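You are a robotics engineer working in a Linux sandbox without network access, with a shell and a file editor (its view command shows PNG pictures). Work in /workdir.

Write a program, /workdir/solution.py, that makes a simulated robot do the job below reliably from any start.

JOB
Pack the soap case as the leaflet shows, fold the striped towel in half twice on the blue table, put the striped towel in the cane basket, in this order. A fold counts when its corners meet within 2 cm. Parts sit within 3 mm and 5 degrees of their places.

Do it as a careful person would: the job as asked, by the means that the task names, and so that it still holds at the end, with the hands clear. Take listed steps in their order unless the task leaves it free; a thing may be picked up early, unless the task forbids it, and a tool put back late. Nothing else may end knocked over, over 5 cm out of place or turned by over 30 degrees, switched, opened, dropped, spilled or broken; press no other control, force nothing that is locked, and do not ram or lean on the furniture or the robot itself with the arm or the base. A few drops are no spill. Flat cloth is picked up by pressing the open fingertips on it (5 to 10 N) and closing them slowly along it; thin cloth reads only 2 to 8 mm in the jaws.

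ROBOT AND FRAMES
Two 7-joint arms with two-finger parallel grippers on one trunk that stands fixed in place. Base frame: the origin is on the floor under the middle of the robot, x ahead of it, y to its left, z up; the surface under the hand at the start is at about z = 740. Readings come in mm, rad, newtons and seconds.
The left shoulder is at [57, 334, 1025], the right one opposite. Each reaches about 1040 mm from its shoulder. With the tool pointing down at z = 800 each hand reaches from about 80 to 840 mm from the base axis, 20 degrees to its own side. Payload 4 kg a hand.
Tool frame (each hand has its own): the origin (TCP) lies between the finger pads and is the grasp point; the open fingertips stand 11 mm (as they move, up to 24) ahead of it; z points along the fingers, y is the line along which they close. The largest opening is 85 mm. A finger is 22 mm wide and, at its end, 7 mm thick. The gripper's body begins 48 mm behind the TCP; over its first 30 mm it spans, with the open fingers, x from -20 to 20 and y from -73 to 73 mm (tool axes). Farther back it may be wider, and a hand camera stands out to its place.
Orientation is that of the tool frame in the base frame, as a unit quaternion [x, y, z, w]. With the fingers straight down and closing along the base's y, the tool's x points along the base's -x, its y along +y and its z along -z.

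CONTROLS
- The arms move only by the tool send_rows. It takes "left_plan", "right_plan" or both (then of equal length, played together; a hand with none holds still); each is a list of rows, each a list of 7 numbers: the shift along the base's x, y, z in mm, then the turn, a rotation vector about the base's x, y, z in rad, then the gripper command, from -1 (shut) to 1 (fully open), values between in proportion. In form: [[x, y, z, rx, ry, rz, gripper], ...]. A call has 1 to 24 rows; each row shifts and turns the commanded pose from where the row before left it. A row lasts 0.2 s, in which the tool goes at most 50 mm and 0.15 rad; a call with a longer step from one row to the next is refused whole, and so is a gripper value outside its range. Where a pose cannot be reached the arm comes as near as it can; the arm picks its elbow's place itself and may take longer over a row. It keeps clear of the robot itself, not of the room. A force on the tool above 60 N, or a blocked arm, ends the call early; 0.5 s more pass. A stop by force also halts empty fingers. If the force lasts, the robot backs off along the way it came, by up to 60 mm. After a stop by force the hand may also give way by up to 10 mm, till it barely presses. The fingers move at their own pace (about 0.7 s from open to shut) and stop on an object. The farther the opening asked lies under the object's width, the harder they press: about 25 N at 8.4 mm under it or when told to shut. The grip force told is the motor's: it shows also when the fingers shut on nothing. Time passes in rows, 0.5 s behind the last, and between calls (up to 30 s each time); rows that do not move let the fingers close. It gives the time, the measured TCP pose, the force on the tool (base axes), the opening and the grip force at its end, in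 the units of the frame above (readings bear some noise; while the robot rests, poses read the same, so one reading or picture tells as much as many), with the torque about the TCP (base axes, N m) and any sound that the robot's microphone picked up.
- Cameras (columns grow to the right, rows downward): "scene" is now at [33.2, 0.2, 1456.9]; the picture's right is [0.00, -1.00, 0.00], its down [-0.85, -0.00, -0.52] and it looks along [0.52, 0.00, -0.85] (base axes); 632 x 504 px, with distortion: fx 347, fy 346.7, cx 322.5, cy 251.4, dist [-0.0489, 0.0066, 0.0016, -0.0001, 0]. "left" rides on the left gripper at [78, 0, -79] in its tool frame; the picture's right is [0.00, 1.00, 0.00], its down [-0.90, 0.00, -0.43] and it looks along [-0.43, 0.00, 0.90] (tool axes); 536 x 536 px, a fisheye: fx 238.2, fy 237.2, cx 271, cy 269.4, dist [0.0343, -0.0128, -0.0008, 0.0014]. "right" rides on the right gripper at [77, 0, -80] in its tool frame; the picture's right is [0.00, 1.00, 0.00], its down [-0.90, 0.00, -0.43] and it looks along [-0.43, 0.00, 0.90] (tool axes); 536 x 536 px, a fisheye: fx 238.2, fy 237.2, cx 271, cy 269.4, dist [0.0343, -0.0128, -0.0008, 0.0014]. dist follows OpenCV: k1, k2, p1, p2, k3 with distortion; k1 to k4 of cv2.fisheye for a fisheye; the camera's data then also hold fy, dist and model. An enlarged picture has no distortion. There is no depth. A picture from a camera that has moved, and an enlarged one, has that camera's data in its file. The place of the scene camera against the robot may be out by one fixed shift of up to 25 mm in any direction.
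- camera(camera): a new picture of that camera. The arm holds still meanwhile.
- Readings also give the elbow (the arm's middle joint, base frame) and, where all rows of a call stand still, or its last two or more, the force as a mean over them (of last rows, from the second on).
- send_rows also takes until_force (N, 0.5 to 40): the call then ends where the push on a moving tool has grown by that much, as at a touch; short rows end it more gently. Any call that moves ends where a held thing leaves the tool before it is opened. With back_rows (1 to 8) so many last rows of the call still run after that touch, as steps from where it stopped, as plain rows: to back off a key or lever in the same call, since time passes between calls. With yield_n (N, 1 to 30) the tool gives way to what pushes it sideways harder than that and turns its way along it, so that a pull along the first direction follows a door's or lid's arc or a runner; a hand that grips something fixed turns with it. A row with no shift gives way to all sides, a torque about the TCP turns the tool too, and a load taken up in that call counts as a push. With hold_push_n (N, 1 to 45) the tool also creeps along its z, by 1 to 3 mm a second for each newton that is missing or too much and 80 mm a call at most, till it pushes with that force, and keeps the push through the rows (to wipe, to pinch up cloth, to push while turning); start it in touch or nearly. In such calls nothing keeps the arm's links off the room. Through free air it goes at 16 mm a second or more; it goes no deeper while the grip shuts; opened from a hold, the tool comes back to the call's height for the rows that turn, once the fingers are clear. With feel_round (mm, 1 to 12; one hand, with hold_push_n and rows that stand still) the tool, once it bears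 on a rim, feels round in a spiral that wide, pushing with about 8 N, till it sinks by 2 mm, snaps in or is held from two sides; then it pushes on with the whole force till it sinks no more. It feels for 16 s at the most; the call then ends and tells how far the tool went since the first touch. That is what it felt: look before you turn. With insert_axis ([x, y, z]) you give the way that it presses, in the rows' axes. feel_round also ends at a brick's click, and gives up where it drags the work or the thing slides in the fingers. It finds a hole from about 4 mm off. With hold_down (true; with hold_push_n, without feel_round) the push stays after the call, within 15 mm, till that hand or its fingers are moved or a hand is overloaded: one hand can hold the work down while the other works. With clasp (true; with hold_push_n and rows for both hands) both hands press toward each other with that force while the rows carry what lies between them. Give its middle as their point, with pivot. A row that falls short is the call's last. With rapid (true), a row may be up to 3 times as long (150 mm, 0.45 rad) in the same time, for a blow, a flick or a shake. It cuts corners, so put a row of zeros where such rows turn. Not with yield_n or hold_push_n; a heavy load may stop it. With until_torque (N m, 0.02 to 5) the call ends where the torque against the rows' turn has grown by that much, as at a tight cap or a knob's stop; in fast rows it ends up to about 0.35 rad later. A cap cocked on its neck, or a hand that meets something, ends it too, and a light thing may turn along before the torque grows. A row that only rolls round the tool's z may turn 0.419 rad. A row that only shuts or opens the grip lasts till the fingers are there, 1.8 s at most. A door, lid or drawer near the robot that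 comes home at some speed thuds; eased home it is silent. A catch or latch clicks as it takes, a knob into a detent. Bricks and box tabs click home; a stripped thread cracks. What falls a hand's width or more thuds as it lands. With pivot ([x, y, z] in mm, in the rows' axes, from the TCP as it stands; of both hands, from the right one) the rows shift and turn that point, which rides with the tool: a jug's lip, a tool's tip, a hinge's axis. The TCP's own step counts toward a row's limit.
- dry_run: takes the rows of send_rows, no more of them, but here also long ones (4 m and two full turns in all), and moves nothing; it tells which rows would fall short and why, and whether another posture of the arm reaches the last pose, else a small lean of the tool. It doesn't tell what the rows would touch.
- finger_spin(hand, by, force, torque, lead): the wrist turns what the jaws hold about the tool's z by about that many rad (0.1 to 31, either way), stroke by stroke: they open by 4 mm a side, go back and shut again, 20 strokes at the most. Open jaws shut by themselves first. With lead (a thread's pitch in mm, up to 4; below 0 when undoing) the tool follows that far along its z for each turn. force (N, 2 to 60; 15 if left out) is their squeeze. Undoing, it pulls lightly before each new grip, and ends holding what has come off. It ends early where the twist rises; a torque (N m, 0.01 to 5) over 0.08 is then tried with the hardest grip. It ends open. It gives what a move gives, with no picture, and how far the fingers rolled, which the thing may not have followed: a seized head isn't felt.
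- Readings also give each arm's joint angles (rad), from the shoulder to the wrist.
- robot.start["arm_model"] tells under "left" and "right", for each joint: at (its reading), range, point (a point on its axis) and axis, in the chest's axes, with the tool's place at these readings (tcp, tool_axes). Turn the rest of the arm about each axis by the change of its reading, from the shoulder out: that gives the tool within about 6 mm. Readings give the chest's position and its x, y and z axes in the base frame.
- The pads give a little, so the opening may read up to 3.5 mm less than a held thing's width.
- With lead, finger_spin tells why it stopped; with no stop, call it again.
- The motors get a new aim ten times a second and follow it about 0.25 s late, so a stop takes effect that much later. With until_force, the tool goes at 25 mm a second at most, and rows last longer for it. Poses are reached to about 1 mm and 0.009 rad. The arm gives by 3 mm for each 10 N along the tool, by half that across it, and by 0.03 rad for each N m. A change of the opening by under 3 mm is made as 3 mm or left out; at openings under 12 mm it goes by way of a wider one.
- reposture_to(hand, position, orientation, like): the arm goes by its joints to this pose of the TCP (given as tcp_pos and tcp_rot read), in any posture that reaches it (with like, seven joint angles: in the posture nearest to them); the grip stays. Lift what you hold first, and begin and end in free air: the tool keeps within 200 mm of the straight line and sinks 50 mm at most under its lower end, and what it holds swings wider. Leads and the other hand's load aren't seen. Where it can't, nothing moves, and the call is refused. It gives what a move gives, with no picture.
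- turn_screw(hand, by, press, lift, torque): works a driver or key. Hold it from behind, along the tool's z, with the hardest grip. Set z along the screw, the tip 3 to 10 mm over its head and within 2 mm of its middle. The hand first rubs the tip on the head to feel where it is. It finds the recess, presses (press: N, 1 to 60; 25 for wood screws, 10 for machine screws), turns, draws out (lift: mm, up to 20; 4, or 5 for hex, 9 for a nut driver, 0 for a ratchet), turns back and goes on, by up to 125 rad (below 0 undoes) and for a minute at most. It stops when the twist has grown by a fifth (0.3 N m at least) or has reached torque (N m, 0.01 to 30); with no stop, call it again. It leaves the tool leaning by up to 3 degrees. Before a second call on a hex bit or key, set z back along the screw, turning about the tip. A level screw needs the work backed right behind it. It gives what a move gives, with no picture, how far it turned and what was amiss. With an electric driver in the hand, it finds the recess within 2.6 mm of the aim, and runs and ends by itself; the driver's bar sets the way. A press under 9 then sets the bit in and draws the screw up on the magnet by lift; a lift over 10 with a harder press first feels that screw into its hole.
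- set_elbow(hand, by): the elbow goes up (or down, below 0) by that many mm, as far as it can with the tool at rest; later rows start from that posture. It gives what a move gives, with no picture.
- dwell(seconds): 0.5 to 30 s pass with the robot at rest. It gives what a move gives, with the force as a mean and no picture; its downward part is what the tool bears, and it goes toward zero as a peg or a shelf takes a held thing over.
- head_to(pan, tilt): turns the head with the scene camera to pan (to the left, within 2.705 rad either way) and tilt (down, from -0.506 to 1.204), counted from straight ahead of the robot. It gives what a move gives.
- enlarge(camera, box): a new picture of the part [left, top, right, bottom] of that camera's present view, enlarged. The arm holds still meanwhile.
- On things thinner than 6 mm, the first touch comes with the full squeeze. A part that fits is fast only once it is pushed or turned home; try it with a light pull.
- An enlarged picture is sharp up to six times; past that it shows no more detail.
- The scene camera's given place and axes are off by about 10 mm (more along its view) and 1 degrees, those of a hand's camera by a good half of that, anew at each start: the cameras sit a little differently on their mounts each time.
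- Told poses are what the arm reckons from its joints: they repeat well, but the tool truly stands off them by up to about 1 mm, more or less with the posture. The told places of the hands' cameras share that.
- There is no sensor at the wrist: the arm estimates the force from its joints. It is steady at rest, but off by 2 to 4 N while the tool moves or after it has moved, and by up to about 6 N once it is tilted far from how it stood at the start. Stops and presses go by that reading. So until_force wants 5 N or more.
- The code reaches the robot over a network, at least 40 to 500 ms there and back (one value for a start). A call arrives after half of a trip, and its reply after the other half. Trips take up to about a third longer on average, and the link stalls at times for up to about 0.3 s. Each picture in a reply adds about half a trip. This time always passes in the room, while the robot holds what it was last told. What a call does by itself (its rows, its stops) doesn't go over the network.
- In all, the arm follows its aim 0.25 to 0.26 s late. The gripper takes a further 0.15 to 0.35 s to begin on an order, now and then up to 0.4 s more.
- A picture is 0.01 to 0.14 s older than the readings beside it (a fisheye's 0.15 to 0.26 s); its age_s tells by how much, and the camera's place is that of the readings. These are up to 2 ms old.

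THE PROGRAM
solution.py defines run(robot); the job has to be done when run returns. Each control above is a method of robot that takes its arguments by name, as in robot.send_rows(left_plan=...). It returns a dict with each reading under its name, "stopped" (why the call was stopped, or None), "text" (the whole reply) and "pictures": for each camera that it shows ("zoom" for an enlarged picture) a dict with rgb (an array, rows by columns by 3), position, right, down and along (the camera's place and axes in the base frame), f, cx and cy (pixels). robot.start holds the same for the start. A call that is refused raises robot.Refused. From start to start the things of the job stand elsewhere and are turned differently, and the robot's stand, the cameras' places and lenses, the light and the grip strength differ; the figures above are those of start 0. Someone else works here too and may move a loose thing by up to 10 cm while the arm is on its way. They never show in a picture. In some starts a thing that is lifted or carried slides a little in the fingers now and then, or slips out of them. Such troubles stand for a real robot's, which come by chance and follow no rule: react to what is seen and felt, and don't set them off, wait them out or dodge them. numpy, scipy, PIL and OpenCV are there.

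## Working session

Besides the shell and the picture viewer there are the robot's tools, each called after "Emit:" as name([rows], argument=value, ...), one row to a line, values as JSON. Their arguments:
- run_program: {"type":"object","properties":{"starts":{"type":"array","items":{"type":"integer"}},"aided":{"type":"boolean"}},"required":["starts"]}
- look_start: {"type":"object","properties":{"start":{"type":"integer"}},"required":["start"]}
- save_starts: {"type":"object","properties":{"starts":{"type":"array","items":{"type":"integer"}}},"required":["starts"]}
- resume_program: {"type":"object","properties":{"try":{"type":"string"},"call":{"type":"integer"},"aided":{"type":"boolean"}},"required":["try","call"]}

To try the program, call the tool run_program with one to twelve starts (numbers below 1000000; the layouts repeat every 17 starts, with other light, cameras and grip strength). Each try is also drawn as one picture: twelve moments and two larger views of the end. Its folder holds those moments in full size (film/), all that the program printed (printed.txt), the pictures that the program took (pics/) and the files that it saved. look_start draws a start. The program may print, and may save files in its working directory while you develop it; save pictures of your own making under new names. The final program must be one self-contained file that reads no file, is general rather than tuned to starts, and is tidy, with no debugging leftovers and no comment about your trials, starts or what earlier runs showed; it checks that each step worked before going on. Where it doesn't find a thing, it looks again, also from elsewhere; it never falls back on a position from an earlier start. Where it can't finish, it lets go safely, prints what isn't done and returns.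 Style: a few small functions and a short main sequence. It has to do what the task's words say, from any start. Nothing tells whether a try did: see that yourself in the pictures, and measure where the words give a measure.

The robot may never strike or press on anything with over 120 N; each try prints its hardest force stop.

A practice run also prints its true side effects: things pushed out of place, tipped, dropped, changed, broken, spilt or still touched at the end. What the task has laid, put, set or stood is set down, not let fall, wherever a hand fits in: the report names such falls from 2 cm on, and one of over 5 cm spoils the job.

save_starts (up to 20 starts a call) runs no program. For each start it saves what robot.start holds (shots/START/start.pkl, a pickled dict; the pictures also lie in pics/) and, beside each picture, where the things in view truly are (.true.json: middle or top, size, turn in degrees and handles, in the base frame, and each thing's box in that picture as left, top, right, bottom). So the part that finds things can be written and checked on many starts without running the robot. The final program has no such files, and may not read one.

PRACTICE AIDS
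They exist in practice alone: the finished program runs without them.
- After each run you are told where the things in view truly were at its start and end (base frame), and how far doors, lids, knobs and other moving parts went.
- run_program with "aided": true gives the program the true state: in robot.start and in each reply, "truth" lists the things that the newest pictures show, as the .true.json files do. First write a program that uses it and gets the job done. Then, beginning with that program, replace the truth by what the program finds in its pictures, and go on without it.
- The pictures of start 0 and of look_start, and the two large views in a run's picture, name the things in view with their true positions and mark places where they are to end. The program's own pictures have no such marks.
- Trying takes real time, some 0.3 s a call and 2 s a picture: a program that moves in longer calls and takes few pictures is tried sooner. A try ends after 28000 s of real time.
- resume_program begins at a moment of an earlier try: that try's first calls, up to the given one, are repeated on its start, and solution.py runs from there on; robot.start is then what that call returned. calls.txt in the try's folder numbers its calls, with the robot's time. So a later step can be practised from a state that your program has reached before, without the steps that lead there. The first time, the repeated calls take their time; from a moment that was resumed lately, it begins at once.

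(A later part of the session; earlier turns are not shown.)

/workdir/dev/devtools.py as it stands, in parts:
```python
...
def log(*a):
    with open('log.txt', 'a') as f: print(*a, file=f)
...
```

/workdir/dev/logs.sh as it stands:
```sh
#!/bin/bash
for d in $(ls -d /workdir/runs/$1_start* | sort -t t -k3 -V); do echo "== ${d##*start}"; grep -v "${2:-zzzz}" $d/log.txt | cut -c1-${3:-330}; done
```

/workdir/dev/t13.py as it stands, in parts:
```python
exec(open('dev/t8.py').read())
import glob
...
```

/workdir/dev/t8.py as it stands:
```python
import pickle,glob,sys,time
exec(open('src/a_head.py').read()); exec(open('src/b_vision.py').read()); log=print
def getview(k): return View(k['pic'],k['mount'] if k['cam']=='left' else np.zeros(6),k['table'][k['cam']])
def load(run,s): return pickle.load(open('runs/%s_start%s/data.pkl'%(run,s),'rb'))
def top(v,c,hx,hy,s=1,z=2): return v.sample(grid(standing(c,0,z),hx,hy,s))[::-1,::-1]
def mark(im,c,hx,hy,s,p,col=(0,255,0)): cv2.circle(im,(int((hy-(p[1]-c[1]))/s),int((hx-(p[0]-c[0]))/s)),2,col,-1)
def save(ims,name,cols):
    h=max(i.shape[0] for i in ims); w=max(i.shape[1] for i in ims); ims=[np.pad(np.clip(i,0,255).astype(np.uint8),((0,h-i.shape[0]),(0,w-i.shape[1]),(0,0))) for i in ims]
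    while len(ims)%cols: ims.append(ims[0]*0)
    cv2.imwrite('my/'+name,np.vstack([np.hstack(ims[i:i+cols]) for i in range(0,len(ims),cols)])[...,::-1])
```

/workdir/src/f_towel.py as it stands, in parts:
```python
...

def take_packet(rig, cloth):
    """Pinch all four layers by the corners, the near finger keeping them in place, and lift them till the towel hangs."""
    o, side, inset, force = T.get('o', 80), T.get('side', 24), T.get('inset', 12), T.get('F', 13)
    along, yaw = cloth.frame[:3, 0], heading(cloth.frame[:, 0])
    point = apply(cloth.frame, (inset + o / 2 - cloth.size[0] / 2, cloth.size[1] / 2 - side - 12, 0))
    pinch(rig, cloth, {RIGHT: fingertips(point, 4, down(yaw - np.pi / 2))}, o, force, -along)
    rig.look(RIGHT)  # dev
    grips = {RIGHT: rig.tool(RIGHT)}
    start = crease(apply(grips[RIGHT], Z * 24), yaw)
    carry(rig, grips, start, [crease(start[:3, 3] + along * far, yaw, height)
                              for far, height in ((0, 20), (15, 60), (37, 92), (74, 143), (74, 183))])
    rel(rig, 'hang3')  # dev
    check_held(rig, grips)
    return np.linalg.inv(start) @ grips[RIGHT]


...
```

```bash
cd /workdir && dev/logs.sh 049 "held thing"
```

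```text
== 2858
0 0 2.2 0 -1 -1
   pinch (2.3, 36.3) (2.3, 36.3)
  67 first_fold NL(-1,207,1) NR(-4,-194,1) FR(5,-207,0) FL(0,194,0) top 16 S 415
   hem [np.float64(0.3), np.float64(2.8)] twist -0.01
   aim err [-5.7  0.6] [-3.2  1.4]
   pinch (2.1, 36.8) (4.4, 4.7)
  104 hang2 NL(6,12,22) NR(-8,-6,26) FR(0,-6,19) FL(2,-1,21) top 223 S 23
  116 second_fold NL(1,6,0) NR(1,-3,5) FR(-2,0,3) FL(1,-3,2) top 26 S 10
   pinch (7.6, 30.2)
  143 hang3 NL(3,6,171) NR(-6,-4,169) FR(1,0,170) FL(2,-2,170) top 209 S 13
  160 END NL(11,2,5) NR(-6,-1,7) FR(-4,1,6) FL(-1,-2,5) top 28 S 17
in basket 0.25 [[-105.0, -45.0], [78.0, -89.0], [113.0, 47.0], [-64.0, 79.0]]
== 2878
1 0.25 3.5 0 -1 -1
   pinch (2.5, 22.3) (3.2, 2.4)
  74 first_fold NL(0,208,1) NR(-4,-195,1) FR(1,-206,0) FL(3,193,0) top 15 S 414
   hem [np.float64(0.4), np.float64(2.4)] twist -0.02
   aim err [-4.7  1.1] [-3.9  2.5]
   pinch (2.5, 22.5) (3.6, 22.5)
  114 hang2 NL(7,10,21) NR(-9,-2,26) FR(-2,-4,20) FL(4,-4,21) top 223 S 21
  126 second_fold NL(1,7,0) NR(0,-4,5) FR(0,1,3) FL(0,-5,2) top 23 S 12
   pinch (14.4, 21.4)
  152 hang3 NL(1,8,157) NR(-1,-4,165) FR(0,0,164) FL(1,-4,161) top 210 S 15
  168 END NL(3,6,7) NR(-4,-1,5) FR(-1,2,7) FL(3,-7,6) top 40 S 13
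in basket 0.22 [[-80.0, 65.0], [-115.0, -45.0], [67.0, -49.0], [54.0, 83.0]]
== 2898
2 0.45 2.2 0.5 -1 -1
   pinch (2.4, 38.8) (2.4, 39.0)
  62 first_fold NL(-1,207,1) NR(-4,-195,1) FR(0,-205,0) FL(5,193,0) top 16 S 412
   hem [np.float64(0.9), np.float64(2.4)] twist -0.03
   aim err [-3.1  0.6] [-1.8  2.1]
   pinch (2.1, 38.9) (3.8, 14.2)
  84 hang2 NL(6,12,21) NR(-4,-5,25) FR(-2,-4,19) FL(0,-2,21) top 223 S 21
  95 second_fold NL(2,8,0) NR(0,-4,5) FR(0,0,3) FL(0,-4,2) top 22 S 13
   pinch (13.3, 35.3)
  120 hang3 NL(2,8,163) NR(-2,-5,165) FR(0,0,165) FL(1,-2,163) top 208 S 14
  136 END NL(7,8,5) NR(-4,-5,7) FR(-2,-1,7) FL(-1,-3,6) top 38 S 18
in basket 0.24 [[-89.0, 63.0], [-100.0, -67.0], [83.0, -46.0], [66.0, 89.0]]
== 2918
3 0 3.5 0.5 -1 -0.5
   pinch (2.2, 34.6) (2.2, 35.0)
  62 first_fold NL(-1,209,0) NR(-6,-193,1) FR(4,-207,0) FL(2,192,0) top 17 S 416
   hem [np.float64(0.5), np.float64(2.9)] twist -0.01
   aim err [-1.4  3.4] [-2.5  4. ]
   pinch (1.9, 34.4) (3.3, 34.8)
  88 hang2 NL(7,0,15) NR(-7,13,42) FR(-3,-5,21) FL(4,-9,21) top 222 S 33
  99 second_fold NL(-6,-2,0) NR(10,10,3) FR(0,2,3) FL(-4,-10,2) top 30 S 25
   pinch (8.9, 33.6)
  126 hang3 NL(-16,-4,137) NR(10,9,182) FR(8,7,185) FL(-3,-11,165) top 215 S 55
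  142 END NL(4,-2,5) NR(8,12,8) FR(-6,5,5) FL(-7,-15,5) top 43 S 30
in basket 0.23 [[-133.0, -60.0], [47.0, -72.0], [44.0, 62.0], [-111.0, 57.0]]
== 2938
4 0.25 2.2 0 -1 -0.5
   pinch (2.8, 7.8) (4.8, 3.4)
  88 first_fold NL(1,207,9) NR(-4,-193,1) FR(1,-207,0) FL(1,193,0) top 15 S 414
   hem [np.float64(0.5), np.float64(3.1)] twist -0.01
   aim err [-8.5  1.5] [-5.   3.7]
   pinch (2.0, 33.8) (4.8, 3.8)
  127 hang2 NL(11,13,22) NR(-6,-7,26) FR(-4,-2,22) FL(-2,-5,23) top 224 S 27
  140 second_fold NL(-2,5,0) NR(0,-4,5) FR(2,5,3) FL(0,-7,2) top 25 S 12
   pinch (14.8, 33.5)
  169 hang3 NL(1,14,143) NR(-1,-6,161) FR(2,0,161) FL(-2,-8,148) top 206 S 27
  189 END NL(14,15,5) NR(-13,-11,6) FR(7,3,8) FL(-8,-8,7) top 32 S 38
in basket 0.25 [[-105.0, -65.0], [87.0, -41.0], [61.0, 99.0], [-107.0, 50.0]]
== 2941
5 0.45 3.5 0 -1 -0.5
   pinch (2.4, 43.4) (2.4, 43.8)
  62 first_fold NL(-2,213,0) NR(-8,-189,1) FR(-1,-203,0) FL(11,180,0) top 16 S 416
   hem [np.float64(0.3), np.float64(3.1)] twist -0.00
   aim err [-6.3  9.1] [-7.3  8.6]
   pinch (2.0, 44.4) (2.9, 43.6)
  89 hang2 NL(14,14,22) NR(-6,-5,27) FR(-6,0,24) FL(-2,-10,32) top 224 S 31
  102 second_fold NL(-4,5,0) NR(0,-3,19) FR(0,8,15) FL(4,-9,11) top 30 S 21
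   pinch (12.8, 42.7)
  127 hang3 NL(2,6,163) NR(-2,-4,167) FR(-2,5,167) FL(1,-7,165) top 208 S 13
  143 END NL(3,3,5) NR(-7,-2,6) FR(0,7,7) FL(4,-9,7) top 36 S 16
in basket 0.22 [[-90.0, 78.0], [-118.0, -40.0], [68.0, -47.0], [50.0, 91.0]]
== 2961
6 0 2.2 0.5 -4 -1
   pinch (2.5, 39.7) (2.5, 40.0)
  72 first_fold NL(-2,208,1) NR(-5,-194,1) FR(4,-206,0) FL(3,192,0) top 17 S 413
   hem [np.float64(0.8), np.float64(2.5)] twist -0.02
   aim err [-0.8  2.8] [-0.5  0. ]
   pinch (2.5, 8.3) (3.6, 16.3)
  100 hang2 NL(6,12,20) NR(-5,-5,25) FR(-1,-4,20) FL(1,-2,21) top 223 S 21
  111 second_fold NL(1,10,0) NR(0,-4,5) FR(-1,0,3) FL(0,-4,2) top 24 S 15
   pinch (13.1, 28.6)
  136 hang3 NL(2,9,156) NR(-2,-4,163) FR(-2,-2,162) FL(2,-4,159) top 205 S 16
  150 END NL(2,8,5) NR(-3,-2,5) FR(-2,0,5) FL(3,-6,5) top 43 S 13
in basket 0.22 [[-80.0, 73.0], [-110.0, -47.0], [67.0, -43.0], [44.0, 96.0]]
== 2982
7 0.25 3.5 0.5 -4 -1
   pinch (2.3, 27.7) (2.3, 27.9)
  84 first_fold NL(-1,207,1) NR(-3,-195,1) FR(1,-206,0) FL(3,193,0) top 15 S 413
   hem [np.float64(0.4), np.float64(2.5)] twist -0.02
   aim err [-4.1  1.7] [-2.7  0.7]
   pinch (2.3, 7.9) (3.2, 28.8)
  114 hang2 NL(7,14,19) NR(-9,-6,24) FR(0,-6,19) FL(3,-2,21) top 221 S 26
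  126 second_fold NL(0,10,0) NR(0,-6,5) FR(-1,-2,3) FL(1,-2,2) top 21 S 16
   pinch (7.5, 17.8)
  152 hang3 NL(4,10,160) NR(-3,-6,166) FR(-2,-2,165) FL(1,-2,163) top 210 S 18
  169 END NL(2,6,6) NR(-2,-2,9) FR(-1,-2,7) FL(2,-4,6) top 38 S 10
in basket 0.22 [[-72.0, 74.0], [-105.0, -62.0], [70.0, -55.0], [59.0, 84.0]]
== 3004
8 0.45 2.2 0 -4 -1
   pinch (2.4, 37.9) (2.4, 38.0)
  69 first_fold NL(0,207,1) NR(-3,-194,1) FR(2,-207,0) FL(1,194,0) top 15 S 414
   hem [np.float64(0.6), np.float64(2.7)] twist -0.02
   aim err [-5.9  0.4] [-2.1 -0.9]
   pinch (2.0, 38.4) (4.1, 7.0)
  103 hang2 NL(8,12,22) NR(-8,-6,26) FR(-4,-3,22) FL(4,-2,21) top 223 S 24
  114 second_fold NL(0,0,0) NR(0,-2,5) FR(1,6,3) FL(0,-4,1) top 25 S 11
   pinch (14.8, 35.0)
  139 hang3 NL(-89,-8,4) NR(23,0,167) FR(29,7,163) FL(36,1,160) top 208 S 200
  154 END NL(105,11,5) NR(-38,-6,9) FR(-35,0,7) FL(-32,-6,5) top 45 S 145
in basket 0.25 [[-77.0, -58.0], [99.0, -75.0], [117.0, 63.0], [-75.0, 66.0]]
== 3025
9 0 3.5 0 -4 -0.5
   pinch (2.2, 41.0) (2.2, 40.8)
  67 first_fold NL(-2,207,1) NR(-5,-194,1) FR(4,-207,0) FL(4,194,0) top 16 S 414
   hem [np.float64(0.6), np.float64(2.3)] twist -0.02
   aim err [-2.6  0.9] [-3.4 -0.1]
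   pinch (1.9, 40.5) (4.1, 7.4)
  102 hang2 NL(9,10,23) NR(-9,-4,27) FR(-6,-2,22) FL(5,-4,22) top 223 S 23
  113 second_fold NL(-2,-1,0) NR(2,1,5) FR(2,7,3) FL(-1,-8,2) top 27 S 15
   pinch (8.5, 40.5)
  137 hang3 NL(5,2,161) NR(-6,-6,175) FR(-2,8,165) FL(2,-4,164) top 211 S 20
  152 END NL(2,0,5) NR(-2,-3,10) FR(-2,8,7) FL(2,-6,7) top 30 S 15
in basket 0.26 [[-100.0, 69.0], [-109.0, -61.0], [87.0, -59.0], [77.0, 82.0]]
== 3032
10 0.25 2.2 0.5 -4 -0.5
   pinch (4.3, 2.9) (2.4, 23.7)
  82 first_fold NL(0,208,0) NR(-3,-194,1) FR(3,-206,0) FL(0,192,0) top 16 S 414
   hem [np.float64(0.2), np.float64(2.8)] twist -0.01
   aim err [-4.5  2.1] [-1.7  0.7]
   pinch (2.9, 2.3) (3.1, 24.3)
  109 hang2 NL(9,6,19) NR(-11,-3,25) FR(-3,-3,19) FL(6,0,21) top 223 S 23
  120 second_fold NL(0,0,0) NR(0,0,5) FR(-2,2,3) FL(2,-2,2) top 24 S 5
   pinch (10.3, 23.0)
  145 hang3 NL(3,0,160) NR(-4,-2,169) FR(-2,2,165) FL(3,0,163) top 210 S 12
  159 END NL(3,-2,5) NR(-2,1,7) FR(-1,4,6) FL(0,-3,5) top 38 S 7
in basket 0.23 [[-99.0, 75.0], [-123.0, -56.0], [59.0, -39.0], [35.0, 96.0]]
== 3047
11 0.45 3.5 0.5 -4 -0.5
   pinch (2.3, 25.7) (2.3, 24.5)
  65 first_fold NL(1,208,1) NR(-3,-194,1) FR(1,-207,0) FL(0,193,0) top 15 S 415
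   hem [np.float64(0.4), np.float64(2.7)] twist -0.01
   aim err [-7.4  1.8] [-4.   0.8]
   pinch (2.9, 5.9) (3.2, 25.4)
  93 hang2 NL(8,13,21) NR(-7,-7,25) FR(-5,-5,20) FL(4,-1,22) top 222 S 25
  104 second_fold NL(0,9,0) NR(0,-6,5) FR(0,-1,3) FL(1,-1,2) top 24 S 16
   pinch (8.1, 18.2)
  131 hang3 NL(4,9,157) NR(-3,-7,164) FR(-2,-1,163) FL(0,0,161) top 208 S 19
  147 END NL(8,8,6) NR(-7,-4,5) FR(-2,-2,6) FL(2,-2,5) top 39 S 19
in basket 0.23 [[-96.0, 60.0], [-104.0, -66.0], [74.0, -57.0], [54.0, 81.0]]
```

```bash
cd /workdir
cat > dev/t11.py <<'E'
exec(open('dev/t8.py').read())
import glob
ims=[]
for run in sys.argv[1:]:
  for d in sorted(glob.glob('runs/%s_*'%run)):
    s=d.split('start')[-1]; K=load(run,s); i=[k for k in K if k['tag'].startswith('take_packet')]
    if not i: continue
    k=i[-1]; im=cv2.resize(np.clip(getview(k).rgb[240:400,170:370],0,255),None,fx=1.6,fy=1.6,interpolation=cv2.INTER_CUBIC)
    o=re.findall(r'pinch \(([\d.]+), ([\d.]+)\)\n',open(d+'/log.txt').read())
    cv2.putText(im,s+' '+str(o[-1]),(2,14),0,.5,(255,255,0)); ims.append(im)
save(ims,'a5.png',6)
E
python3 dev/t11.py 049
```

```text
(no output)
```

View /workdir/my/a5.png

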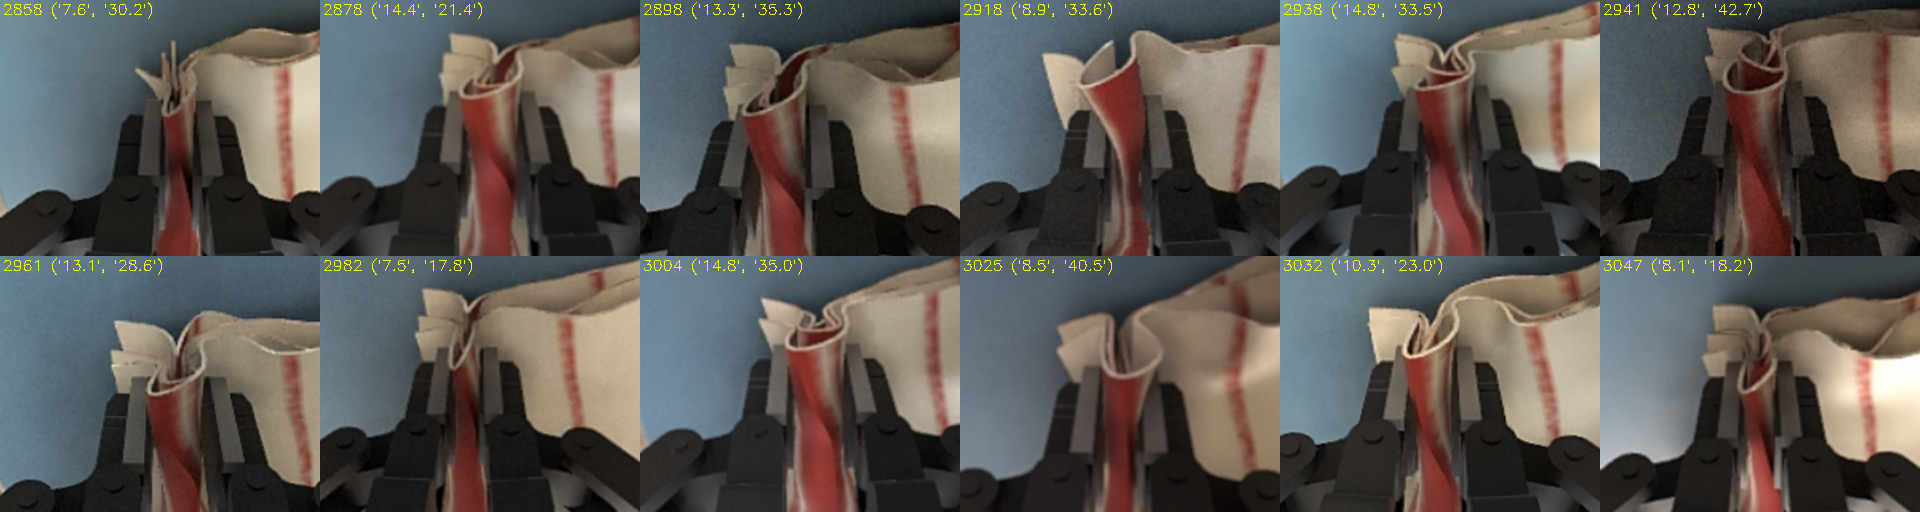

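```bash
cd /workdir; wc -l src/*.py; cat dev/build.sh
```

```text
   84 src/a_head.py
  294 src/b_vision.py
  145 src/c_motion.py
  329 src/d_case.py
   79 src/e_cloth.py
  200 src/f_towel.py
 1131 total
#!/bin/bash
cd /workdir; cat src/a_head.py src/b_vision.py src/c_motion.py src/d_case.py $(ls src/[e-y]_*.py 2>/dev/null) dev/devtools.py $@ > solution.py; python3 -c "exec(open('solution.py').read())"
```

```bash
cd /workdir; cat src/a_head.py src/b_vision.py
```

```text
"""Pack the soap case, fold the striped towel twice and put it in the cane basket.

Lengths are mm and angles rad, in the robot's base frame. A pose is a 4x4 matrix.
"""
import re
from collections import namedtuple
from itertools import product

import cv2
import numpy as np
from scipy.optimize import least_squares
from scipy.spatial.transform import Rotation

TABLE = 740.0
X, Y, Z = np.eye(3)


class Trouble(Exception):
    """A step did not work."""


# ---------------------------------------------------------------- geometry

def turn(vector):
    return Rotation.from_rotvec(vector).as_matrix()


def pose(position=(0, 0, 0), rotation=np.eye(3)):
    matrix = np.eye(4)
    matrix[:3, :3], matrix[:3, 3] = rotation, position
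    return matrix


def at(point, height=0.0):
    """The point that lies this high over the table, above the given one."""
    return np.array([point[0], point[1], TABLE + height])


def standing(point, yaw, height=0.0):
    return pose(at(point, height), turn(Z * yaw))


def apply(frame, points):
    return np.asarray(points, float) @ frame[:3, :3].T + frame[:3, 3]


def nudge(frame, step):
    """Shift and turn a frame by six numbers given in its own axes."""
    return frame @ pose(step[:3], turn(step[3:]))


def heading(vector):
    return np.arctan2(vector[1], vector[0])


def flat(vector):
    return np.array([vector[0], vector[1], 0.0]) / np.hypot(vector[0], vector[1])


def wrap(angle, period=2 * np.pi):
    return (angle + period / 2) % period - period / 2


def apart(a, b):
    """Horizontal distance of two poses."""
    return np.linalg.norm(a[:2, 3] - b[:2, 3])


def outline(length, width, height, radius=0.0):
    """Points round a level rectangle whose corners are rounded off."""
    points = []
    for quarter, (a, b) in enumerate(((1, 1), (-1, 1), (-1, -1), (1, -1))):
        for angle in (quarter + np.linspace(0, 1, 9 if radius else 1)) * np.pi / 2:
            points.append((a * (length / 2 - radius) + radius * np.cos(angle),
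                           b * (width / 2 - radius) + radius * np.sin(angle), height))
    return points


def solid(length, width, radius, *levels):
    """A convex body from its outline at several (height, inset) levels."""
    return [point for height, inset in levels
            for point in outline(length - 2 * inset, width - 2 * inset, height, max(radius - inset, 0))]


# ---------------------------------------------------------------- the things

# A part's frame lies in the middle of its underside, with x along its length. top is the height at which its footprint
# shows, span its width between the jaws and tips how high above its underside the fingers end.
Part = namedtuple('Part', 'name colour length width top span tips hull')
SOAP = solid(33, 52, 4, (0, 4), (1.2, 1.2), (4, 0), (30, 0), (32.8, 1.2), (34, 4))
CASE = Part('soap case', 'copper', 175, 79, 28, 0, 0, solid(175, 79, 0, (0, 0), (20.5, 0), (32, 3.5)))
LID = Part('lid', 'copper', 175, 79, 30, 79, 8, solid(175, 79, 0, (0, 0), (30, 0), (35, 6)))
STRAINER = Part('strainer', 'grey', 161, 65, 6, 4, 14, solid(161, 65, 0, (6, 0)))
LAUREL = Part('laurel soap', 'green', 33, 52, 28, 52, 23.5, SOAP)
ROSE = Part('rose soap', 'pink', 33, 52, 28, 52, 23.5, SOAP)
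PUMICE = Part('pumice stone', 'grey', 40, 40, 26, 40, 16, solid(40, 40, 20, (0, 3), (8, 0), (26, 0), (34, 3.3)))
HENNA = Part('henna pot', 'gold', 30, 30, 33, 30, 17, solid(30, 30, 15, (0, 2.3), (2, 1.3), (27, 0), (32, 0), (35, 2)))
TOWEL = Part('towel', 'cloth', 283, 401, 1, 0, 0, solid(283, 401, 0, (1, 0)))
STRIP = Part('towel folded once', 'cloth', 142, 408, 3, 0, 0, solid(142, 408, 0, (3, 0)))
PACKET = Part('towel folded twice', 'cloth', 200, 143, 6, 0, 0, solid(200, 143, 0, (6, 0)))
BASKET = Part('basket', 'cane', 290, 216, 38, 0, 0, solid(290, 216, 12, (38, 0)))
HOLES = np.array([(side * (11 + 9.8 * i), 11.16 * j, 6) for side in (1, -1) for i in range(7) for j in range(-2, 3)])

# The leaflet: each part, in order, with its place in the case.
LEAFLET = ((STRAINER, (0, 0, 4)), (LAUREL, (-61.5, 0, 10)), (ROSE, (-22, 0, 10)), (PUMICE, (25, 0, 10)),
           (HENNA, (63.3, 0, 10)), (LID, (0, 0, 22)))
RIM = 32

# Warmth and greenness (see chroma) of each material, counted from those of the table top.
COLOURS = {'table': (0, 0), 'grey': (.48, -.02), 'copper': (1.2, -.08), 'green': (.82, .2), 'pink': (.68, -.22),
           'gold': (1.34, .22), 'teal': (-.7, .3), 'red': (1.2, -.42), 'bleached': (.42, -.14)}
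CANE, CREAM = (.9, .05), .5
COLOUR_SPREAD = (.2, .08)


# ---------------------------------------------------------------- seeing

Cloth = namedtuple('Cloth', 'frame size edges')


def chroma(rgb):
    """Warmth and greenness of each pixel; neither depends on how brightly it is lit."""
    r, g, b = np.moveaxis(np.log(np.maximum(rgb, 0) + 8), -1, 0)
    return np.stack([r - b, g - (r + b) / 2], -1)


class View:
    """A picture with its camera. mount corrects the told place of the camera, table is the table's colour in it."""

    def __init__(self, picture, mount=np.zeros(6), table=None):
        self.rgb = np.asarray(picture['rgb'], np.float32)
        u, _, vt = np.linalg.svd(np.array([picture['right'], picture['down'], picture['along']]).T)
        self.told = pose(picture['position'], u @ vt)
        self.frame = nudge(self.told, mount)
        self.focal = np.array([picture['f'], picture.get('fy', picture['f'])])
        self.centre = np.array([picture['cx'], picture['cy']])
        self.fisheye = picture.get('model') == 'fisheye'
        self.dist = np.array(picture.get('dist', [0] * 5), float)
        self.table = self.table_colour() if table is None else table

    def table_colour(self):
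        colours = chroma(cv2.blur(self.rgb, (5, 5)))[self.rgb.min(-1) > 30]
        warmth = colours[:, 0]
        return np.median(colours[warmth < np.percentile(warmth, 3) + .12], 0)

    def project(self, points, frame=None):
        frame = self.frame if frame is None else frame
        x, y, z = np.moveaxis((np.asarray(points, float) - frame[:3, 3]) @ frame[:3, :3], -1, 0)
        if self.fisheye:
            radius = np.maximum(np.hypot(x, y), 1e-9)
            angle = np.arctan2(radius, z)
            scale = angle * np.polyval([*self.dist[::-1], 1], angle ** 2) / radius
            return np.stack([x * scale, y * scale], -1) * self.focal + self.centre
        x, y = x / np.maximum(z, 1), y / np.maximum(z, 1)
        k1, k2, p1, p2, k3 = self.dist
        r2 = np.minimum(x * x + y * y, 3)
        scale = np.polyval([k3, k2, k1, 1], r2)
        return np.stack([x * scale + 2 * p1 * x * y + p2 * (r2 + 2 * x * x),
                         y * scale + p1 * (r2 + 2 * y * y) + 2 * p2 * x * y], -1) * self.focal + self.centre

    def sample(self, points):
        """The picture's colours at a 2-d array of points; black where they are out of view."""
        pixels = self.project(points).astype(np.float32)
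        return cv2.remap(self.rgb, pixels[..., 0], pixels[..., 1], cv2.INTER_CUBIC)

    def share(self, rgb):
        """For each material, how surely each pixel shows it."""
        colours = chroma(rgb) - self.table
        fits = {name: np.exp(-(((colours - c) / COLOUR_SPREAD) ** 2).sum(-1) / 2) for name, c in COLOURS.items()}
        fits['pink'] += 2 * fits.pop('bleached') * (rgb[..., 0] > 215)
        fits['gold'] += fits.pop('teal')
        total = sum(fits.values()) + .02
        fits['glare'] = total * (rgb[..., :2].min(-1) > 190)
        fits['cloth'] = (fits['grey'] + fits['pink'] + fits['red']) * (rgb[..., 0] > 60)
        fits['cane'] = total * np.exp(-(((colours - CANE) / COLOUR_SPREAD) ** 2).sum(-1) / 2)
        return {name: (fit / total * (rgb.max(-1) > 18)).astype(np.float32) for name, fit in fits.items()}

    def contrast(self, rgb):
        """Zero on the table, in shade or not, and above zero on everything that lies on it."""
        return abs((rgb[..., 0] + 8) * np.exp(-self.table[0]) - (rgb[..., 2] + 8))

    def cast(self, points, height=0.0):
        """Where the rays through these points meet a level plane."""
        rays = np.asarray(points) - self.frame[:3, 3]
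        return self.frame[:3, 3] + rays * ((TABLE + height - self.frame[2, 3]) / rays[..., 2:])


def grid(frame, half_x, half_y, step):
    """Points in a frame's xy plane; rows run along its x."""
    x, y = np.meshgrid(np.arange(-half_x, half_x + 1e-6, step), np.arange(-half_y, half_y + 1e-6, step), indexing='ij')
    return apply(frame, np.stack([x, y, 0 * x], -1))


def silhouette(view, hull, frame):
    """Points of a convex model that form its outline in the view, and the outline's outward directions on the table."""
    hull = np.array(hull, float)
    shadow = view.cast(apply(frame, hull))
    order = cv2.convexHull(np.float32(shadow[:, :2]), returnPoints=False).ravel()
    corners, sides = hull[order], np.roll(shadow[order], -1, 0) - shadow[order]
    lengths = np.linalg.norm(sides, axis=1)
    places = np.interp((np.arange(160) + .5) / 160 * lengths.sum(), np.r_[0, lengths.cumsum()], np.arange(len(order) + 1))
    side = places.astype(int)
    points = corners[side] + (places - side)[:, None] * (np.roll(corners, -1, 0) - corners)[side]
    return points, np.cross(sides[side] / lengths[side, None], Z)


def spot(view, part, around, reach):
    """The pose within reach of a point where the part's outline suits the colours best, or None."""
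    step = 2 if part.width < 100 else 4
    half = step * int((np.hypot(part.length, part.width) / 2 + 32) / step)
    points = grid(standing(around, 0, part.top), reach + half, reach + half, step)
    share = view.share(view.sample(points))
    own = share[part.colour]
    if part in (CASE, LID, STRAINER, HENNA):
        own = np.maximum(own, share['glare'] * np.clip(cv2.blur(own, (17, 17)) * 20, 0, 1))
    extra = 0 * own
    if part.colour == 'copper':
        knob = np.clip(cv2.blur(share['gold'], (21, 21)) * 7, 0, 1)
        extra = (knob - 1 if part is LID else -knob) * .6
        own = own + share['gold']
    best = (.75, None)
    for yaw in np.arange(0, np.pi, np.pi / 30) if part.length != part.width else [0]:
        edge, normals = (a[::4] for a in silhouette(view, part.hull, standing(around, yaw)))
        edge = view.cast(apply(standing(around, yaw), edge), part.top)
        outside = (grid(standing(around, 0), half, half, step) @ normals.T - (edge * normals).sum(1)).max(-1)
        inner = (outside < -1) & (outside > (-8 if part is CASE else -99))
        ring = (outside > 2) & (outside < 12)
        inner, ring = (np.float32(m / m.sum()) for m in (inner, ring))
        score = cv2.filter2D(own, -1, inner - ring / 2) + cv2.filter2D(share['table'], -1, (ring - inner) / 2) + extra
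        score[np.abs(points[..., :2] - around[:2]).max(-1) > reach] = 0
        index = np.unravel_index(score.argmax(), score.shape)
        if score[index] > best[0]:
            best = score[index], standing(points[index], wrap(yaw, np.pi))
    spot.score = best[0]  # dev
    return best[1]


def peak(curves):
    """Place and height of each row's maximum, between samples."""
    rows, index = np.arange(len(curves)), curves[:, 1:-1].argmax(1) + 1
    a, b, c = (curves[rows, index + k] for k in (-1, 0, 1))
    return index + np.clip((a - c) / np.minimum(2 * (a - 2 * b + c), -1e-9), -1, 1), b


def varied(frame, free, values):
    step = np.zeros(6)
    step[list(free)] = values
    return nudge(frame, step)


def trace(view, part, frame, free=(0, 1, 5), searches=(8, 4, 2, 1.5), shown=None, on_table=True):
    """Fit the part's outline to the picture's edges. Gives the pose and the share of the outline that was met.

    free lists the steps of nudge() that may change; shown picks the model points that nothing hides."""
    free = [k for k in free if k != 5 or part.length != part.width]
    scale = np.array([1 if k < 3 else .02 for k in free])
    for search in searches:
        points, normals = silhouette(view, part.hull, frame)
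        if shown:
            points, normals = points[shown(points)], normals[shown(points)]
        start = view.cast(apply(frame, points))
        offsets = np.arange(-search - 1, search + 1.01, .25)
        colours = cv2.GaussianBlur(view.sample(start[:, None] + normals[:, None] * offsets[:, None]), (9, 1), 2)
        edges = -np.gradient(view.contrast(colours), axis=1) if on_table else np.linalg.norm(np.gradient(colours, axis=1), axis=2)
        index, strength = peak(edges)
        found, usual = offsets[0] + index * .25, max(np.median(strength), .3)
        weight = np.clip(strength / usual, 0, 1) * (abs(found) < search + .5)

        def moved(x):
            return ((view.cast(apply(varied(frame, free, x), points)) - start) * normals).sum(1)

        if search > 5:
            shifts = np.zeros((len(offsets[::4]) ** 2, len(free) + 1))
            shifts[:, :2] = grid(np.eye(4), search + 1, search + 1, 1).reshape(-1, 3)[:, :2]
            slopes = np.array([moved(unit) for unit in np.eye(len(free))])
            columns = np.clip((shifts[:, :-1] @ slopes - offsets[0]) / .25 + .5, 0, len(offsets) - 1).astype(int)
            best = shifts[np.tanh(edges[np.arange(len(points)), columns] / usual).sum(1).argmax(), :-1]
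        else:
            best = least_squares(lambda x: np.r_[(moved(x) - found) * weight, x / scale * .05], 0 * scale,
                                 loss='cauchy', f_scale=search / 4, x_scale=scale).x
        met, frame = np.mean((abs(moved(best) - found) < 1) & (weight > .3)), varied(frame, free, best)
    return frame, met


def find_holes(view, frame, search=4.0):
    """Model points and pixels of the strainer's holes that show near where this pose has them."""
    offsets = grid(np.eye(4), 7, 7, .5)
    model, pixels = [], []
    for hole in HOLES:
        patch = np.log(np.maximum(view.sample(apply(frame, hole + offsets)).mean(-1), 0) + 8)
        dark = cv2.GaussianBlur(patch, (0, 0), 4) - cv2.GaussianBlur(patch, (0, 0), 2)
        i, j = np.unravel_index(np.where(abs(offsets).max(-1) <= search, dark, -1).argmax(), dark.shape)
        (u, v), _ = peak(np.array([dark[i - 1:i + 2, j], dark[i, j - 1:j + 2]]))
        if dark[i, j] > .04 and abs(offsets[i, j]).max() < search:
            model.append(hole)
            pixels.append(view.project(apply(frame, hole + offsets[i, j] + [(u - 1) / 2, (v - 1) / 2, 0])))
    return np.array(model).reshape(-1, 3), np.array(pixels).reshape(-1, 2)


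def fit_holes(view, frame, free=(0, 1, 2, 3, 4, 5)):
    """The strainer's pose from its holes, with the holes that agree; None if too few do."""
    for search in (4.5, 2.5):
        model, pixels = find_holes(view, frame, search)
        if len(model) < 18:
            return None

        fit = least_squares(lambda x: (view.project(apply(varied(frame, free, x), model)) - pixels).ravel(),
                            np.zeros(len(free)), loss='cauchy', f_scale=search / 5, x_scale='jac')
        frame, good = varied(frame, free, fit.x), np.linalg.norm(fit.fun.reshape(-1, 2), axis=1) < 1
    return (frame, model[good], pixels[good]) if good.sum() >= 18 else None


def fit_mount(sightings):
    """How the camera truly sits on its hand, from (view, pose, holes, pixels) of the resting strainer."""
    first = sightings[0][1]
    yaw = heading(first[:, 0])

    def misfit(x):
        errors = []
        for view, frame, model, pixels in sightings:
            same_way = standing(x[6:8], x[8] + np.pi * (frame[:3, 0] @ first[:3, 0] < 0))
            errors.append(view.project(apply(same_way, model), nudge(view.told, x[:6])) - pixels)
        return np.concatenate(errors).ravel()

    fit = least_squares(misfit, np.r_[np.zeros(6), first[:2, 3], yaw], x_scale='jac')
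    fit_mount.x = fit.x  # dev
    return fit.x[:6], np.sqrt(np.mean(fit.fun ** 2))



def cloth_edge(view, point, way, search=25):
    """Where cloth gives way to table on the line that runs outward through this point; None if not near it."""
    offsets = np.arange(-search - 4, search + 4.1, .5)
    rgb = view.sample(point + offsets[:, None] * way + np.arange(-6, 7, 2)[:, None, None] * np.cross(Z, way))
    warmth = np.where(rgb.max(-1) > 20, np.minimum(chroma(rgb)[..., 0] - view.table[0], CREAM), CREAM).mean(0)
    slope = -np.gradient(cv2.GaussianBlur(warmth[None], (13, 1), 2), axis=1)
    index = peak(slope[:, 8:-8])[0][0] + 8
    inside, outside = warmth[int(index) - 7], warmth[int(index) + 7]
    return point + way * (offsets[0] + index / 2) if inside - outside > .15 and inside > CREAM / 2 else None


def fit_cloth(view, shape, frame):
    """Fit a slightly skew rectangle to the cloth's edges near its corners. None if too few of them show."""
    halves = np.array([shape.length, shape.width]) / 2
    for search in (30, 16):
        edges = []
        for axis, side, end, back in product((0, 1), (1, -1), (1, -1), (18, 36)):
            local = np.r_[np.where(np.arange(2) == axis, side * halves, end * (halves - back)), shape.top]
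            edges.append((axis, side, cloth_edge(view, apply(frame, local), side * frame[:3, axis], search)))
        edges = [edge for edge in edges if edge[2] is not None]
        if len(edges) < 12:
            return None

        def misfit(x):
            inverse = np.array([[1, 0, 0], [x[5], 1, 0]]) @ np.linalg.inv(varied(frame, (0, 1, 5), x[:3]))[:3]
            return [side * inverse[axis] @ [*point, 1] - x[3 + axis] for axis, side, point in edges]

        x = least_squares(misfit, np.r_[0, 0, 0, halves, 0], loss='soft_l1', f_scale=2, x_scale='jac').x
        frame, halves = varied(frame, (0, 1, 5), x[:3]), x[3:5]
    return Cloth(frame, 2 * halves, edges)


def unmoved(view, cloth):
    """Whether the cloth's edges, as far as they show, are still where they were measured."""
    axes = [axis for axis, side, point in cloth.edges
            if cloth_edge(view, point, side * cloth.frame[:3, axis], 12) is not None]
    min(axes.count(0), axes.count(1)) < 3 and log('   unmoved', axes.count(0), axes.count(1))  # dev
    return min(axes.count(0), axes.count(1)) >= 2


def stripe_near(view, point, way):
    """The middle of the thin red stripe that crosses the line through this point along way, or None."""
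    offsets = np.arange(-20, 20, .5)
    points = point + offsets[:, None] * way + np.arange(-2, 3)[:, None, None] * np.cross(Z, way)
    redness = -chroma(view.sample(points))[..., 1].mean(0, keepdims=True)
    index, height = peak(cv2.GaussianBlur(redness, (13, 1), 2) - np.median(redness))
    return point + way * (offsets[0] + index[0] / 2) if height[0] > .05 else None
```

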